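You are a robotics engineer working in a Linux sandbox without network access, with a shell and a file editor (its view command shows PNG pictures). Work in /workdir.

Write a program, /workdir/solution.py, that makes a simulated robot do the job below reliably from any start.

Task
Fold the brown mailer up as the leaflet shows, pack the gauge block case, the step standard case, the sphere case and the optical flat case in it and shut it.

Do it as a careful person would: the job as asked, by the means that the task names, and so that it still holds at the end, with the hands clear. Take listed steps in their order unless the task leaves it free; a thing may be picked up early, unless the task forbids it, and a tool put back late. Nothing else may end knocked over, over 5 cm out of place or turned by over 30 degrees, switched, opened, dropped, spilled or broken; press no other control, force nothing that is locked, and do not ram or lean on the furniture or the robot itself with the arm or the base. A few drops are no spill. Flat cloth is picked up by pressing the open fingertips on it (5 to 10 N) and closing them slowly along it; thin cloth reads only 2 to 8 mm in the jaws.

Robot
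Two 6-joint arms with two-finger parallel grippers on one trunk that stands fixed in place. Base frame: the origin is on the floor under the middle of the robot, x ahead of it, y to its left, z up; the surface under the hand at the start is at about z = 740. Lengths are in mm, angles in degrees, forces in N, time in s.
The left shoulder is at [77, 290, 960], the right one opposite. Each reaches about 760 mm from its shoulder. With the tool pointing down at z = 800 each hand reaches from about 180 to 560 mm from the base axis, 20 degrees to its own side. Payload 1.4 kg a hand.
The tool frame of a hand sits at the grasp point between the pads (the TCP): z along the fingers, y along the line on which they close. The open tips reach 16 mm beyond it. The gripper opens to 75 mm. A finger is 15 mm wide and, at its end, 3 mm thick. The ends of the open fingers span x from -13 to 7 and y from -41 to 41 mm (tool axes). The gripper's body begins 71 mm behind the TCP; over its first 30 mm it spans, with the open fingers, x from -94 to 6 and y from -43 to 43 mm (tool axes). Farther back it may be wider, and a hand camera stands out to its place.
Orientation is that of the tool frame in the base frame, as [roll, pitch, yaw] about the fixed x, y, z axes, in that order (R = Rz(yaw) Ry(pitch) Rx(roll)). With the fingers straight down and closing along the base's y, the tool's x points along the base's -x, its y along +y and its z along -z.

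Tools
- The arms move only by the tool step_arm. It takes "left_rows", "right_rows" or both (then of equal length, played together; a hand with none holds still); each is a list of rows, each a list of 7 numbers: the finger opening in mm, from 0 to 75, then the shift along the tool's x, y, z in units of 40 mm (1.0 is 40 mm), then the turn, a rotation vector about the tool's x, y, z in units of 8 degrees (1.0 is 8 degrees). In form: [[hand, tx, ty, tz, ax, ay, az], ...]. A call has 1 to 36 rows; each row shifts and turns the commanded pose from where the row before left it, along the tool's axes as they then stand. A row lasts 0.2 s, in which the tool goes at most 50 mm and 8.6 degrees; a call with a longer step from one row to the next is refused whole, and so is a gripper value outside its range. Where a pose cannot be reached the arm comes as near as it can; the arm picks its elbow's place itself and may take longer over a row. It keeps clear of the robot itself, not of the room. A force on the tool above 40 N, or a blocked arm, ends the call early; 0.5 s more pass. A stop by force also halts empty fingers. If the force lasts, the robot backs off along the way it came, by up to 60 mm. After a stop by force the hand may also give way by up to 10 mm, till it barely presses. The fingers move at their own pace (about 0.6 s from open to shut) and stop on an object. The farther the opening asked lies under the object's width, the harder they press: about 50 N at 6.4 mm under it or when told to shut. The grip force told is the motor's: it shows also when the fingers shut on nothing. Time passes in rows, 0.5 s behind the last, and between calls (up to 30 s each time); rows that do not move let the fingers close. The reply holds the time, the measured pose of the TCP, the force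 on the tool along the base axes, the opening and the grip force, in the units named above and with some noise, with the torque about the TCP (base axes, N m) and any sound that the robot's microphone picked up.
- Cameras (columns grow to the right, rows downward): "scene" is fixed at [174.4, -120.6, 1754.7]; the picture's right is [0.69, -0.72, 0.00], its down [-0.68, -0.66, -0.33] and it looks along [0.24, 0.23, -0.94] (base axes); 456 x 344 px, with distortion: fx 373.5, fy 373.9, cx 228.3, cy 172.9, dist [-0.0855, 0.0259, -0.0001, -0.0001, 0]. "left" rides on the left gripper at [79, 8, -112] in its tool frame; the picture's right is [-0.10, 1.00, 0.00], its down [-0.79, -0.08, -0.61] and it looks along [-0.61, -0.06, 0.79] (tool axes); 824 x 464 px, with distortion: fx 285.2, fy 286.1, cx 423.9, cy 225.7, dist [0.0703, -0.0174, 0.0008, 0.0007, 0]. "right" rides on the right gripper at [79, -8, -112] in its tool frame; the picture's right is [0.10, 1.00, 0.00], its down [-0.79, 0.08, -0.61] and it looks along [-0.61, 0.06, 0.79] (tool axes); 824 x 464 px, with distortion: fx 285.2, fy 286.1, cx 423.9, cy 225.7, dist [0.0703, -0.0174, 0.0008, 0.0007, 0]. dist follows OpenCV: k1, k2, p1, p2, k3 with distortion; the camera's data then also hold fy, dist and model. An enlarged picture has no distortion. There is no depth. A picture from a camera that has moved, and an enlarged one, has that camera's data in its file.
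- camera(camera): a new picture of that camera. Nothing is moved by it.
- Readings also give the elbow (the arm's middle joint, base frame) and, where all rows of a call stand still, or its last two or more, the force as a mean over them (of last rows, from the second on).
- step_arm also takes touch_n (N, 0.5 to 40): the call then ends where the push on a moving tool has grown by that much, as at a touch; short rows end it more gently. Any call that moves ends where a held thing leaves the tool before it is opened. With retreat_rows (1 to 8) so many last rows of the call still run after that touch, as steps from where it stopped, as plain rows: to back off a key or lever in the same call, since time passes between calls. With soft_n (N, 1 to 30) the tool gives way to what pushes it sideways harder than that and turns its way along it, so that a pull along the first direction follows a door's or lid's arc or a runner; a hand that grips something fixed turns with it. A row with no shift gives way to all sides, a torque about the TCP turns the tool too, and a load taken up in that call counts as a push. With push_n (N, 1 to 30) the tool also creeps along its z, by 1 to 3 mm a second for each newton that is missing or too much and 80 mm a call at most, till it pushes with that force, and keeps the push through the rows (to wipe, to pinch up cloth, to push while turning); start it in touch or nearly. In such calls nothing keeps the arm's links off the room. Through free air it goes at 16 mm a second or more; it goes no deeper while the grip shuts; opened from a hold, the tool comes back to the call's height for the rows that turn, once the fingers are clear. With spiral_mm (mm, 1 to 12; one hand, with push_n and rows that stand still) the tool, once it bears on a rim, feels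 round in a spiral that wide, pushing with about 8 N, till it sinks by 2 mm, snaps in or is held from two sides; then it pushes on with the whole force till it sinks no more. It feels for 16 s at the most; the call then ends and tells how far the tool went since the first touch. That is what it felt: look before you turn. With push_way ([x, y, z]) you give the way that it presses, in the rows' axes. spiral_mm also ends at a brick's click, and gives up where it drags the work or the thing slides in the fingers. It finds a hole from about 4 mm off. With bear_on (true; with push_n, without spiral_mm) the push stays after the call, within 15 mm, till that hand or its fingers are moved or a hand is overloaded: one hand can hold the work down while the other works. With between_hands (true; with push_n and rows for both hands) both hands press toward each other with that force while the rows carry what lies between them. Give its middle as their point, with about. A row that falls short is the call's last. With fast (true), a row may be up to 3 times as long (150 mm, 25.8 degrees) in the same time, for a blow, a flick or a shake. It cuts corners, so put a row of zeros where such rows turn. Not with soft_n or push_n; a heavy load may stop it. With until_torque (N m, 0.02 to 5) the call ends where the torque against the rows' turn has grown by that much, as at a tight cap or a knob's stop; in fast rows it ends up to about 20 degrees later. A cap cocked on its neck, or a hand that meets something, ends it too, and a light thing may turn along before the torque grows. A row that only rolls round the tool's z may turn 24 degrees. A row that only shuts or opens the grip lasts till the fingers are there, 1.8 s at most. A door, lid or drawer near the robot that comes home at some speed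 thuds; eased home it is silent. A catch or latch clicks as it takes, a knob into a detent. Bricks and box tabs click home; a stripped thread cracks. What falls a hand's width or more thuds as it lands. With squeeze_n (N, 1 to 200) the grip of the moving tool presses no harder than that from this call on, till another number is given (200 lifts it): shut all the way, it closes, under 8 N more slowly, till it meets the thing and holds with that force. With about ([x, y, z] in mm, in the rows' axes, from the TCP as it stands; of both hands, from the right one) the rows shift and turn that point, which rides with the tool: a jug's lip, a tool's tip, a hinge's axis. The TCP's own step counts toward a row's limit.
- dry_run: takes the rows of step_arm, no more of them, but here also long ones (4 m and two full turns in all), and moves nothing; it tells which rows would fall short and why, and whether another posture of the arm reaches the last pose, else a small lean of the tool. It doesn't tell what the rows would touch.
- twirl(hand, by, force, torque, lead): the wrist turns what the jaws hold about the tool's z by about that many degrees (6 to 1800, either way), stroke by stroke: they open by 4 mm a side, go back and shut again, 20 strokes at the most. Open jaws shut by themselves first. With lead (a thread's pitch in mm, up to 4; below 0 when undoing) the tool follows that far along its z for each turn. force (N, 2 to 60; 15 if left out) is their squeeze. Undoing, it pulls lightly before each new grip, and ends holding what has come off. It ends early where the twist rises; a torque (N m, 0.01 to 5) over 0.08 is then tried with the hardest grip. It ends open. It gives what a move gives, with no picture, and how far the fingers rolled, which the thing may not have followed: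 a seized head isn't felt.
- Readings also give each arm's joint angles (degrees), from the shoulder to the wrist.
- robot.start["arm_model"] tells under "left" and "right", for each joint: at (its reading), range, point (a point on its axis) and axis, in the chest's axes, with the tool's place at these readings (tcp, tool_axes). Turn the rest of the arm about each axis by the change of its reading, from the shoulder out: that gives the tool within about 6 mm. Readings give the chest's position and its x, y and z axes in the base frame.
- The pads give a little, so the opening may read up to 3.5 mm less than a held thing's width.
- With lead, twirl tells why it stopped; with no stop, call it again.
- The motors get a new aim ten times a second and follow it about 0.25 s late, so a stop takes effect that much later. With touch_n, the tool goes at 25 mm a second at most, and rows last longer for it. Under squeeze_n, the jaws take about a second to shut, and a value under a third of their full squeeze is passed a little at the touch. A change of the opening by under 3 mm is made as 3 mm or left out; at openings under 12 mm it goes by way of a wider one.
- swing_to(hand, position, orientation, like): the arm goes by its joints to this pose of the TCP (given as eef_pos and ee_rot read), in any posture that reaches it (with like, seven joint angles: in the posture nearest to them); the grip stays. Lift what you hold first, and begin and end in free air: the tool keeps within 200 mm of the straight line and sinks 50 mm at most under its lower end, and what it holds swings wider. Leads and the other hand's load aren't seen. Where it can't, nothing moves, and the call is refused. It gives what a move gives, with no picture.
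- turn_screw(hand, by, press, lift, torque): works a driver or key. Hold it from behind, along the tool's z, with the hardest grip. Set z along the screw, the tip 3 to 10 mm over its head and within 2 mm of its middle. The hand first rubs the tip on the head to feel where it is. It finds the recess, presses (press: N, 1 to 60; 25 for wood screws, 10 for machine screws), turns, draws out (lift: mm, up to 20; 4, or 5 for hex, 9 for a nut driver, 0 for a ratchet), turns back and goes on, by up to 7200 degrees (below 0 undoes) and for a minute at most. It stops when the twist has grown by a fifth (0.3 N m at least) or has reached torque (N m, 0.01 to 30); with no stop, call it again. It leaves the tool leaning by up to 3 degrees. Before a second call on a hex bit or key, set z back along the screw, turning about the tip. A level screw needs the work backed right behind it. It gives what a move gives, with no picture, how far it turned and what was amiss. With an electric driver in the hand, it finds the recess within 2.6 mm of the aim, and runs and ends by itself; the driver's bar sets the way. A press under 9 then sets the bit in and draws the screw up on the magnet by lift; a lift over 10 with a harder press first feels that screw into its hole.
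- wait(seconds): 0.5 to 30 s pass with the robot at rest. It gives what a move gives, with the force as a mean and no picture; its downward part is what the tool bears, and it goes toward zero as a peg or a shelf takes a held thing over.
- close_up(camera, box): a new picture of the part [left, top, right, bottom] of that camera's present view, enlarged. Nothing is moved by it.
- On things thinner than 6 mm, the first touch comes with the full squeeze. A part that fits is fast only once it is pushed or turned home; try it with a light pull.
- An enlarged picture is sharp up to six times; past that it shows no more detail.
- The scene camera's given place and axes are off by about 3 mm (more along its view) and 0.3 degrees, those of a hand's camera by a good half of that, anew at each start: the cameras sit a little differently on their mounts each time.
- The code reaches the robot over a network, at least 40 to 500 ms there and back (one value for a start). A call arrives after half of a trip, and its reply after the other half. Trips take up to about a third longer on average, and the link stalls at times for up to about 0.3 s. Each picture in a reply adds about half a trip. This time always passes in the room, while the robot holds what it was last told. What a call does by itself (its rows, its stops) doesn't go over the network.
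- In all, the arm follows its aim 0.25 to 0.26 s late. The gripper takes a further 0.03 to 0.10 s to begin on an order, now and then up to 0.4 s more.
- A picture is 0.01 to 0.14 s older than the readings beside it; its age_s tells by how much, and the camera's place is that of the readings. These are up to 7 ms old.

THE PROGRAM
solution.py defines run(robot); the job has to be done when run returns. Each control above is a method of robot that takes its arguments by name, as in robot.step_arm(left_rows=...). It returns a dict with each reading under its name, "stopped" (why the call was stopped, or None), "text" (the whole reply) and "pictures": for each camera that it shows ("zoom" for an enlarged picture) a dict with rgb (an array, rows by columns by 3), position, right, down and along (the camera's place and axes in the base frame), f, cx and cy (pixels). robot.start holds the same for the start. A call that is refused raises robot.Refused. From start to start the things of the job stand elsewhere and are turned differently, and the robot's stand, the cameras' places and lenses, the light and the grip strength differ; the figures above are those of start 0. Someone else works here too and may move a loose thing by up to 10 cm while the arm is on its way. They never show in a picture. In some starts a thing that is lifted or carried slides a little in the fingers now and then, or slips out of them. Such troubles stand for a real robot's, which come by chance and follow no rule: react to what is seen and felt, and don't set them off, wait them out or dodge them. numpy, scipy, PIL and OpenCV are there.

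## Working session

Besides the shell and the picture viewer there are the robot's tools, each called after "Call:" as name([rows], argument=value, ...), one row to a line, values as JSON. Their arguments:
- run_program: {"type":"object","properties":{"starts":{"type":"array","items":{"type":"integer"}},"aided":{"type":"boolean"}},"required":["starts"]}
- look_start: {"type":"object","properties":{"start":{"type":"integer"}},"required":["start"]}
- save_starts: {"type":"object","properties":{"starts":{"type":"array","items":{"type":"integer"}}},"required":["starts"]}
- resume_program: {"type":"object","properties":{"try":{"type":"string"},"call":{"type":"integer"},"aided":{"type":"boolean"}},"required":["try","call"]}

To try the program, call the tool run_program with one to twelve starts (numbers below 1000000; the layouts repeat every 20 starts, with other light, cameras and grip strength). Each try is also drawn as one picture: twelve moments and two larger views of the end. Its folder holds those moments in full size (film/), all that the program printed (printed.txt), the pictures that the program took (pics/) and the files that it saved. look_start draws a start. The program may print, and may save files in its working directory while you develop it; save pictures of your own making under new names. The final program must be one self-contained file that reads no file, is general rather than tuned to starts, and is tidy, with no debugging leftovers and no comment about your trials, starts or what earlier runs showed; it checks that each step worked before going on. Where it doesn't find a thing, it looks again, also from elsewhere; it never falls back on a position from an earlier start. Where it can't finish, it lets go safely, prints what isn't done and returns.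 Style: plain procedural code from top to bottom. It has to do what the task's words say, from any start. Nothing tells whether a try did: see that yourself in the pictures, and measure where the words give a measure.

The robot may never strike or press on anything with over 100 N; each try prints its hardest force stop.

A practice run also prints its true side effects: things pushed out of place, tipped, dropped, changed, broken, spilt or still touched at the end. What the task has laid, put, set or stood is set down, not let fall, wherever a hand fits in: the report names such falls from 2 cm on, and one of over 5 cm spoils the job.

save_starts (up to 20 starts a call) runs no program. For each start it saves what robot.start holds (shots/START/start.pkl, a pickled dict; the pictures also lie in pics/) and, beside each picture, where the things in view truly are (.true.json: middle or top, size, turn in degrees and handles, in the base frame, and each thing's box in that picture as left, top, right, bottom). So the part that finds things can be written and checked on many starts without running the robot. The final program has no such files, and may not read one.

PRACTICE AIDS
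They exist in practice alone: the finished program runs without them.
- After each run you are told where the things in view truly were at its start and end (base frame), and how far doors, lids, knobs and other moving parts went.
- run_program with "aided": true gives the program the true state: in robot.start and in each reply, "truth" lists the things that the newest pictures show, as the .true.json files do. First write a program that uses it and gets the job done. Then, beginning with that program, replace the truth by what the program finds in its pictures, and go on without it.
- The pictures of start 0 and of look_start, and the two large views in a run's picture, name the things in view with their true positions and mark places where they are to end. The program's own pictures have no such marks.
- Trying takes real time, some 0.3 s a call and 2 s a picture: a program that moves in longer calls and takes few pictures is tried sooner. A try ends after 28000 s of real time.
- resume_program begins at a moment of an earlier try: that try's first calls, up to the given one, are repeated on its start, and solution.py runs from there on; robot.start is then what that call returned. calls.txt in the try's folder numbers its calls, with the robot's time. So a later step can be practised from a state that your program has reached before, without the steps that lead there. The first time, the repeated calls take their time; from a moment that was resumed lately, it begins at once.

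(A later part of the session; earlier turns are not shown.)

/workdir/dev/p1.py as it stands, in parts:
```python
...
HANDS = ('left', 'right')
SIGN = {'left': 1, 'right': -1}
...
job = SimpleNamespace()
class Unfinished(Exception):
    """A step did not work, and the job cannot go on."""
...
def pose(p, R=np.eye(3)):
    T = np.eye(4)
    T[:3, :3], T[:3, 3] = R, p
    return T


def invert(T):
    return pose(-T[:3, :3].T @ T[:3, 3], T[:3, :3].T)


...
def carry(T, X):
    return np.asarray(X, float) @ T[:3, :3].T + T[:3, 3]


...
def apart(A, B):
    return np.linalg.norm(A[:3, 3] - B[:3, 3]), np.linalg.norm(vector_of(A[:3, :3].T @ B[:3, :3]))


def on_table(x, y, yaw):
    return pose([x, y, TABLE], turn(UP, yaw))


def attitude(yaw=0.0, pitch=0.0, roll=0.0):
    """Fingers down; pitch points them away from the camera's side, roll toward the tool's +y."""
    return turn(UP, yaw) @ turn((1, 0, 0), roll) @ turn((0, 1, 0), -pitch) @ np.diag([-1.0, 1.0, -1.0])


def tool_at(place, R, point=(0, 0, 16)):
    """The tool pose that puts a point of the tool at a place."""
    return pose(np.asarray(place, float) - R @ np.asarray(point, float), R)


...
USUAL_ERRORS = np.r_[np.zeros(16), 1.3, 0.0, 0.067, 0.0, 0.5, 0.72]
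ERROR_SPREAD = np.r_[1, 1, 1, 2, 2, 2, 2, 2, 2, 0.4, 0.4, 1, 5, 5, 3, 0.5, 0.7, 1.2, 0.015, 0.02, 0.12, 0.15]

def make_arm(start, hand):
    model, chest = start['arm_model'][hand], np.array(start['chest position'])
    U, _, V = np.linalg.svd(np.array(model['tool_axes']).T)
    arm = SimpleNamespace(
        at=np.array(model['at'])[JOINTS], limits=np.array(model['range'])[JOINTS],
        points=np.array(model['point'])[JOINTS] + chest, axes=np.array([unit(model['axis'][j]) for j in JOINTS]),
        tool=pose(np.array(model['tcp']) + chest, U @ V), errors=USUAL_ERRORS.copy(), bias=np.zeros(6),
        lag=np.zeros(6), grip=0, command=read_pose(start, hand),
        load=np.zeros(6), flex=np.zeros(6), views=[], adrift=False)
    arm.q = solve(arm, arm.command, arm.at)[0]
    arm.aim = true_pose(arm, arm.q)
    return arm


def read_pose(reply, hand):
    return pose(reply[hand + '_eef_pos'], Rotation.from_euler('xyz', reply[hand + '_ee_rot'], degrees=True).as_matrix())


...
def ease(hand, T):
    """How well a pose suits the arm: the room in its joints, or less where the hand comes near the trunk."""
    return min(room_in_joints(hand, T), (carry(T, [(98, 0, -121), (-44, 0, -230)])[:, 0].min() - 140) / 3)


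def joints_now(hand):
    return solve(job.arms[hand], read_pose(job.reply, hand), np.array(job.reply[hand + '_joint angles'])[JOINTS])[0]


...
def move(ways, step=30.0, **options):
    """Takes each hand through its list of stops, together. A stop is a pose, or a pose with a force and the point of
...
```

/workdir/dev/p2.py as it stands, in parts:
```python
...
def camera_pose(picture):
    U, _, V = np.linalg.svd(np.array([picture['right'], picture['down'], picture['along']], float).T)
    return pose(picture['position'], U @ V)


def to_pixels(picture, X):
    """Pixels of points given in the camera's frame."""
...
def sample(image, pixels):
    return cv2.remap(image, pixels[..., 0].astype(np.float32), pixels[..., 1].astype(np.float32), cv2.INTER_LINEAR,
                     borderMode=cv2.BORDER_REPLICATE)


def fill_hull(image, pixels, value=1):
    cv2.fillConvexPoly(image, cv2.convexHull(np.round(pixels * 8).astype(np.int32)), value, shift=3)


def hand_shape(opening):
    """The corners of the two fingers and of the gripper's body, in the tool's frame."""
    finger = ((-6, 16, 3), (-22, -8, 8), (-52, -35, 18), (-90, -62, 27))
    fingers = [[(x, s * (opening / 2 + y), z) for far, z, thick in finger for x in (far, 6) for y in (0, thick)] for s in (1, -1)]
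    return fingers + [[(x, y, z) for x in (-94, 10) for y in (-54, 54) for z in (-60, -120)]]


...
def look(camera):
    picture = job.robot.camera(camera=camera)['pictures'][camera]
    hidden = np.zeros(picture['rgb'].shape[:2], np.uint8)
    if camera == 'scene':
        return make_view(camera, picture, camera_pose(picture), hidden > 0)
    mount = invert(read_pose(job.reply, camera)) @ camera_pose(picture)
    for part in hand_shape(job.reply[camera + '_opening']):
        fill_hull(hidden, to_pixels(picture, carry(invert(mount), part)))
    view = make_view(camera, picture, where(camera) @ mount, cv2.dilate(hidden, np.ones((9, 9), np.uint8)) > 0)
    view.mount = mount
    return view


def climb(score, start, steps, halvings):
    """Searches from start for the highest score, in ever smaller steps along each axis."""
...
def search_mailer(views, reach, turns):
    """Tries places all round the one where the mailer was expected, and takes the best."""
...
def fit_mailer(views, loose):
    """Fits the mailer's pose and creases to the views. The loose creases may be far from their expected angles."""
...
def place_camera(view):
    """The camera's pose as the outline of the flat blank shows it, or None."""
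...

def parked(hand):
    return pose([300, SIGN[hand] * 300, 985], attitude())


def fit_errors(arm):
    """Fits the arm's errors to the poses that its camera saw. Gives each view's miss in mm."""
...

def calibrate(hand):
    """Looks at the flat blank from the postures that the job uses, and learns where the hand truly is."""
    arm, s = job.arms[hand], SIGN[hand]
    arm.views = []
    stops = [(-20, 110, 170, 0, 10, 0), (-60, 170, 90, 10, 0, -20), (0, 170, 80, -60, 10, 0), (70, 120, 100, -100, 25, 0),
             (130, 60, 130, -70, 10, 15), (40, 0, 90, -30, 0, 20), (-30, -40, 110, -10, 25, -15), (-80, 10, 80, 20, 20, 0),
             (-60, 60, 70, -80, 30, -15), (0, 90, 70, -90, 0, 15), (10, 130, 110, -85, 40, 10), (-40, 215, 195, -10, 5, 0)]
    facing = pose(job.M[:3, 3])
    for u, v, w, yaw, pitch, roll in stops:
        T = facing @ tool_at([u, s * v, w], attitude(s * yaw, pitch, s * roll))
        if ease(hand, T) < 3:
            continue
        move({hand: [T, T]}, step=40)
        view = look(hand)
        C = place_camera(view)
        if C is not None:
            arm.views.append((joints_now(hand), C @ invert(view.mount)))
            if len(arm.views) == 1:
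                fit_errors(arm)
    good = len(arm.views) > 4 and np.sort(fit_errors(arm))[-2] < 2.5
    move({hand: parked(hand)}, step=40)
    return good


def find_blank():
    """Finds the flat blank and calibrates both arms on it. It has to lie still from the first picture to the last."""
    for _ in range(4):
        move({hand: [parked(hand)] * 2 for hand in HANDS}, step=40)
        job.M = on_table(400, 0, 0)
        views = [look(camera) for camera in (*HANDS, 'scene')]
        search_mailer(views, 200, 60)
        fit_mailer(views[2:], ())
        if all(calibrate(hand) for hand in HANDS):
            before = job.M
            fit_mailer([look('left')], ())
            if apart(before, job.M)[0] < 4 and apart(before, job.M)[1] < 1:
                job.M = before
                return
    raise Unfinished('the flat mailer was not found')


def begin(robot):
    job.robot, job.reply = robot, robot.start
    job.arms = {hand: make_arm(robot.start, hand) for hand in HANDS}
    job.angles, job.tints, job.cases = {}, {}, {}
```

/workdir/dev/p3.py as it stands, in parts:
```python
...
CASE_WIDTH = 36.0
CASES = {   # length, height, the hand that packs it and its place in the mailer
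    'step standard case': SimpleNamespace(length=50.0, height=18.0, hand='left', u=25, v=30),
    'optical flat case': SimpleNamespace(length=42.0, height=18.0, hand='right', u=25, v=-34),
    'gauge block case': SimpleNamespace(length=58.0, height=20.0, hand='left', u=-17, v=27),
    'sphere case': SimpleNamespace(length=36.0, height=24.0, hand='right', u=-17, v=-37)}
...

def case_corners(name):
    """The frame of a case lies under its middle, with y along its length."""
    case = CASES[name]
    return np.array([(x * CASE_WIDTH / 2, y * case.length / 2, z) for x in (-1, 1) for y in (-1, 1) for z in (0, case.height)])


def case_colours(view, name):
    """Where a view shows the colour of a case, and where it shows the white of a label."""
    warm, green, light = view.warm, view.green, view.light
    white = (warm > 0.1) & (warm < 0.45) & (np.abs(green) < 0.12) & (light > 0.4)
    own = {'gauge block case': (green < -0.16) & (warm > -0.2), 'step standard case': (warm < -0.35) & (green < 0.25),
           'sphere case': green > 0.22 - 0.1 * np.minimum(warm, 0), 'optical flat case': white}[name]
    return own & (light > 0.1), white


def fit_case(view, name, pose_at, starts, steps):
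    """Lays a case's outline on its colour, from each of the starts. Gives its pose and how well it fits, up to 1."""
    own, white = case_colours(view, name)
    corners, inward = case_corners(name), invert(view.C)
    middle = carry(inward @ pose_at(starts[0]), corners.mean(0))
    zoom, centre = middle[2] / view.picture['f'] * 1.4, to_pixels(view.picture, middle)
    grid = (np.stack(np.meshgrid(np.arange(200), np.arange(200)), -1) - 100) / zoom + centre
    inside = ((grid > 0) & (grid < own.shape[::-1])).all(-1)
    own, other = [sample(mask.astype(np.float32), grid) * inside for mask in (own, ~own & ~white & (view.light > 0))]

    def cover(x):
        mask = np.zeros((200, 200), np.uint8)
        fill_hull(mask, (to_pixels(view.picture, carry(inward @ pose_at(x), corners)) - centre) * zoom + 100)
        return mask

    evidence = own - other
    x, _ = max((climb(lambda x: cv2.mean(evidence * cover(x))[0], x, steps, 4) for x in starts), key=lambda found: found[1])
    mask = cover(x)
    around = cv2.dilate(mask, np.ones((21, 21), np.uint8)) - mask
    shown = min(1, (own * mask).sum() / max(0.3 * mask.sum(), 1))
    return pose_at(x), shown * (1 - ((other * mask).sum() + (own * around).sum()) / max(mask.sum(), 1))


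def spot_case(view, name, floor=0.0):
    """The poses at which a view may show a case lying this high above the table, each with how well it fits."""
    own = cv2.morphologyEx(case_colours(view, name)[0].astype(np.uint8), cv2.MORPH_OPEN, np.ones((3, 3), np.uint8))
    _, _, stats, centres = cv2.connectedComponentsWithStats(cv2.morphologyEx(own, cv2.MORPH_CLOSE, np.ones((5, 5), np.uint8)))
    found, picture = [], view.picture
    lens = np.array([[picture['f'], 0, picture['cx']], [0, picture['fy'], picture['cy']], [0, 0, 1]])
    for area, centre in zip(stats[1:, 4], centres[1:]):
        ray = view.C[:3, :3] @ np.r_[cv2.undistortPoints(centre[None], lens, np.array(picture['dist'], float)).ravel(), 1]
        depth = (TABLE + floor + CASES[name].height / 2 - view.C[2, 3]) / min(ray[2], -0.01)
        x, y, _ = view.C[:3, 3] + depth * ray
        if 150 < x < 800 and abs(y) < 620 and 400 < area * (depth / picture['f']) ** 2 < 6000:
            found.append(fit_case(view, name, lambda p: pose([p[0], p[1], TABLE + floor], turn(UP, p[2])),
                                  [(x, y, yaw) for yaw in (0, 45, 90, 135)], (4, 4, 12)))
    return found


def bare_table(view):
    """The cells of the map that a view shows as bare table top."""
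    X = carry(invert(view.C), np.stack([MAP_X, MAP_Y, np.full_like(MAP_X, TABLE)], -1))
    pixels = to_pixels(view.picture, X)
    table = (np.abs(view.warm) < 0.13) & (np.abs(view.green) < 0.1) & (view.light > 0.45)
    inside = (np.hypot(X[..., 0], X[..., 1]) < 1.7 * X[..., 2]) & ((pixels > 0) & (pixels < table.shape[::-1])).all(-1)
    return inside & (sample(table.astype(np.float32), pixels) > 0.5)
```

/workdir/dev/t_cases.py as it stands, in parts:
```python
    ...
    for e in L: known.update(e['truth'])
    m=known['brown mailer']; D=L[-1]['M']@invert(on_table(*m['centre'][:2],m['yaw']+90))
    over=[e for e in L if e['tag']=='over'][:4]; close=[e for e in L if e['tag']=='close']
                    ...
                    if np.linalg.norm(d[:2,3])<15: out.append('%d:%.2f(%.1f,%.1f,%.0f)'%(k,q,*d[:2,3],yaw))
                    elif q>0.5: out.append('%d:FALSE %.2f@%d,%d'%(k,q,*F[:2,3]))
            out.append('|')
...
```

```bash
cd /workdir
python3 - <<'E'
s=open('dev/p2.py').read()
s=s.replace("for z in (-60, -120)]]","for z in (-60, -100)]]")
s=s.replace("mount = invert(read_pose(job.reply, camera)) @ camera_pose(picture)\n","mount = invert(read_pose(job.reply, camera)) @ camera_pose(picture) @ job.arms[camera].seat\n")
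s=s.replace('''def parked(hand):''','''def camera_shift(views):
    """How the camera sits off its told place, from where the tip of the shut fingers shows in these views."""
    tip = carry(invert(views[0].mount), (6, 0, 16))
    expected = to_pixels(views[0].picture, tip)
    grid = np.stack(np.meshgrid(np.arange(-120, 121), np.arange(-100, 161)), -1) / 8 + expected
    grey = np.percentile([sample(view.picture['rgb'].mean(2).astype(np.float32), grid) for view in views], 70, axis=0)
    dark = grey < (np.median(grey[:20]) + np.percentile(grey[-40:], 10)) / 2
    top = np.argmax(dark.sum(1) > 24)
    off = np.array([grid[top + 24:top + 80][dark[top + 24:top + 80]][:, 0].mean(), grid[top, 0, 1]]) - expected
    return pose(np.r_[-off * tip[2] / views[0].picture['f'], 0]) if np.abs(off).max() < 9 else np.eye(4)


def parked(hand):''')
a=s.index('def calibrate'); b=s.index('def begin')
s=s[:a]+'''def calibrate(hand):
    """Looks at the flat blank from the postures that the job uses, and learns where the hand truly is."""
    arm, s = job.arms[hand], SIGN[hand]
    arm.views, arm.grip, views = [], 0, []
    stops = [(-20, 110, 170, 0, 10, 0), (-60, 170, 90, 10, 0, -20), (0, 170, 80, -60, 10, 0), (10, 150, 120, -85, 40, 10),
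             (70, 120, 100, -100, 25, 0), (130, 60, 130, -70, 10, 15), (40, 0, 90, -30, 0, 20), (-30, -40, 110, -10, 25, -15),
             (-80, 10, 80, 20, 20, 0), (-60, 60, 70, -80, 30, -15), (0, 90, 70, -90, 0, 15), (20, 220, 195, -15, 5, 0)]
    for u, v, w, yaw, pitch, roll in stops:
        T = pose(job.M[:3, 3]) @ tool_at([u, s * v, w], attitude(s * yaw, pitch, s * roll))
        if ease(hand, T) < 3:
            continue
        move({hand: [T, T]}, step=40)
        views.append(look(hand))
        C = place_camera(views[-1])
        if C is not None:
            arm.views.append((joints_now(hand), C @ invert(views[-1].mount)))
            if len(arm.views) == 1:
                fit_errors(arm)
    move({hand: parked(hand)}, step=40)
    if len(arm.views) < 5:
        return False
    shift, mount = camera_shift(views), views[0].mount
    arm.seat = arm.seat @ shift
    arm.views = [(q, T @ mount @ invert(mount @ shift)) for q, T in arm.views]
    return np.sort(fit_errors(arm))[-2] < 2.5


def find_blank(known=False):
    """Finds the flat blank and calibrates both arms on it. It has to lie still from the first picture to the last."""
    for _ in range(4):
        move({hand: [parked(hand)] * 2 for hand in HANDS}, step=40)
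        if not known:
            job.M = on_table(400, 0, 0)
            views = [look(camera) for camera in (*HANDS, 'scene')]
            search_mailer(views, 200, 60)
            fit_mailer(views[2:], ())
        if all(calibrate(hand) for hand in HANDS):
            before = job.M
            move({'left': [parked('left')] * 2})
            fit_mailer([look('left')], ())
            if apart(before, job.M)[0] < 6 and apart(before, job.M)[1] < 1.5:
                job.M = before
                return
        known = False
    raise Unfinished('the flat mailer was not found')
'''
open('dev/p2.py','w').write(s)
p=open('dev/p1.py').read()
p=p.replace("lag=np.zeros(6), grip=0, command","lag=np.zeros(6), seat=np.eye(4), grip=0, command")
p=p.replace("2, 2, 2, 0.4, 0.4, 1, 5, 5, 3,","2, 2, 2, 0.4, 0.4, 1, 8, 8, 3,")
open('dev/p1.py','w').write(p)

s=open('dev/p3.py').read()
a=s.index('def case_corners'); b=s.index('def spot_case')
s=s[:a]+'''def case_corners(name):
    """The frame of a case lies under its middle, with y along its length."""
    case = CASES[name]
    return np.array([(x * CASE_WIDTH / 2, y * case.length / 2, z) for z in (0, case.height) for x in (-1, 1) for y in (-1, 1)])


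def case_colours(view, name):
    """Where a view shows the colour of a case, and where it shows the white of a label."""
    warm, green, light = view.warm, view.green, view.light
    white = (warm > 0.09) & (warm < 0.47) & (np.abs(green) < 0.15) & (light > 0.25)
    own = {'gauge block case': (green < -0.15) & (warm > -0.2), 'step standard case': (warm < -0.42) & (green < 0.25),
           'sphere case': green > 0.2 - 0.1 * np.minimum(warm, 0), 'optical flat case': white}[name]
    return own & (light > 0.1), white


def fit_case(view, name, pose_at, starts, steps):
    """Lays a case's outline on its colour, from each of the starts. Gives its pose and how well it fits, up to 1."""
    own, white = case_colours(view, name)
    corners, inward = case_corners(name), invert(view.C)
    middle = carry(inward @ pose_at(starts[0]), corners.mean(0))
    zoom, centre = middle[2] / view.picture['f'] * 1.4, to_pixels(view.picture, middle)
    grid = (np.stack(np.meshgrid(np.arange(200), np.arange(200)), -1) - 100) / zoom + centre
    inside = ((grid > 0) & (grid < own.shape[::-1])).all(-1)
    own, white, other, ground = [sample(mask.astype(np.float32), grid) * inside for mask in (
        own, white, ~own & ~white & (view.light > 0), view.card | (view.warm < 0.09) & (np.abs(view.green) < 0.14) & (view.light > 0.3))]

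    def cover(x, points):
        mask = np.zeros((200, 200), np.uint8)
        fill_hull(mask, (to_pixels(view.picture, carry(inward @ pose_at(x), points)) - centre) * zoom + 100)
        return mask

    evidence, label = own - other, corners[4:] * (0.55, 0.55, 1)
    x, _ = max((climb(lambda x: cv2.mean(evidence * cover(x, corners) + (white - 1) * cover(x, label))[0], x, steps, 4)
                for x in starts), key=lambda found: found[1])
    body = cover(x, corners)
    around = cv2.dilate(body, np.ones((17, 17), np.uint8)) - cv2.dilate(body, np.ones((5, 5), np.uint8))
    return pose_at(x), min(cv2.mean(np.maximum(own, white), body)[0] + 0.1, cv2.mean(own, body)[0] / 0.4,
                           cv2.mean(white, cover(x, label))[0] ** 2, cv2.mean(ground, around)[0] + 0.1, 1 - cv2.mean(own, around)[0] * 2)


'''+s[b:]
s=s.replace("(np.abs(view.warm) < 0.13) & (np.abs(view.green) < 0.1) & (view.light > 0.45)","(view.warm > -0.2) & (view.warm < 0.08) & (np.abs(view.green) < 0.08) & (view.light > 0.55)")
open('dev/p3.py','w').write(s)
E
sed -i "s/    m=known\['brown mailer'\]; D=L/    m=known['brown mailer']; D=L/; s/elif q>0.5/elif q>0.45/" dev/t_cases.py; python3 dev/t_cases.py
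```

```text
1 step s 0:0.74(-1.1,-0.1,2) 2:0.77(-1.1,-1.5,-1) | 2:0.67(-1.7,-1.7,0) 3:0.68(-9.2,-2.8,86) |
1 optica 0:FALSE 0.54@351,325 0:0.98(3.4,9.1,-1) 2:FALSE 0.46@456,360 2:0.94(3.3,8.1,-1) 3:FALSE 0.59@432,-569 3:1.00(2.1,0.9,-1) | 0:FALSE 0.48@560,-236 0:FALSE 0.46@438,-600 1:0.01(-7.3,3.4,-87) 3:0.83(-1.3,0.2,0) |
1 gauge  0:0.77(-1.5,2.0,-0) | 0:0.78(-1.4,1.1,1) 0:FALSE 0.57@407,-505 2:0.66(-1.7,4.7,4) 3:0.53(-3.1,11.7,6) |
1 sphere 0:0.01(-4.1,-3.7,-3) 1:0.90(-2.4,0.7,-3) | 0:0.89(-1.8,-4.4,-17) 1:0.85(-0.5,0.2,2) |
8.0s
7 step s 0:0.14(0.6,-4.7,4) 1:0.00(-1.3,-2.9,1) 2:0.77(1.6,-3.4,-0) | 0:0.77(0.5,-2.5,2) 2:0.74(2.1,-1.6,0) |
7 optica 0:FALSE 0.60@283,270 1:1.00(-0.4,1.6,-1) 2:FALSE 0.48@422,302 3:FALSE 0.55@617,81 | 0:FALSE 0.45@284,265 3:0.99(-3.8,1.4,-0) 3:FALSE 0.58@374,-575 |
7 gauge  0:0.81(2.9,1.4,0) | 0:0.81(2.4,0.7,0) |
7 sphere 0:0.88(-1.2,4.0,10) 1:0.85(-0.8,4.3,4) 2:0.87(-2.8,1.5,10) 3:0.83(0.6,1.7,-5) | 1:0.81(-0.4,2.8,-2) 3:0.83(-1.6,-0.6,2) |
6.9s
14 step s 0:0.74(0.5,0.1,1) 2:0.16(2.4,0.3,-0) | 0:0.80(-0.4,-1.5,-0) 2:0.77(-0.9,0.5,-0) |
14 optica 0:0.91(-3.6,-4.7,6) 1:1.00(4.0,-4.0,-0) 2:FALSE 0.55@487,347 3:1.00(2.5,-2.9,1) | 1:0.87(6.3,0.2,4) 2:0.77(-13.5,-4.0,6) 2:FALSE 0.58@510,-551 3:0.93(7.6,-1.2,1) |
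14 gauge  0:0.61(1.8,1.0,1) 1:0.00(-6.6,5.4,1) 2:0.80(-0.5,0.1,0) | 0:0.78(0.1,-0.2,2) 1:FALSE 0.47@479,364 2:0.01(2.4,-0.1,-0) 2:FALSE 0.81@500,-460 |
14 sphere 0:0.85(-0.0,-3.5,-17) 1:0.84(3.5,-1.5,-10) 2:0.89(1.7,-2.0,4) 3:0.85(2.5,-3.2,-6) | 1:0.82(6.3,-0.7,1) 3:0.03(7.0,-2.1,2) |
10.0s
19 step s 1:0.77(2.1,1.8,-7) 2:0.75(2.3,-0.7,-1) | 0:0.75(3.6,1.9,-4) 2:0.73(2.0,0.9,2) |
19 optica 0:FALSE 0.58@352,300 0:0.94(9.9,-2.3,-1) 1:FALSE 0.53@587,-486 2:0.92(6.9,-1.3,-4) 3:0.16(4.3,2.9,-2) | 0:FALSE 0.46@349,296 3:0.90(7.2,-0.6,2) 3:FALSE 0.72@465,-582 |
19 gauge  0:0.81(2.0,-3.8,0) | 0:0.80(2.0,-3.8,0) |
19 sphere 1:0.91(2.5,4.7,-3) | 1:0.86(7.2,1.7,1) |
6.6s
```

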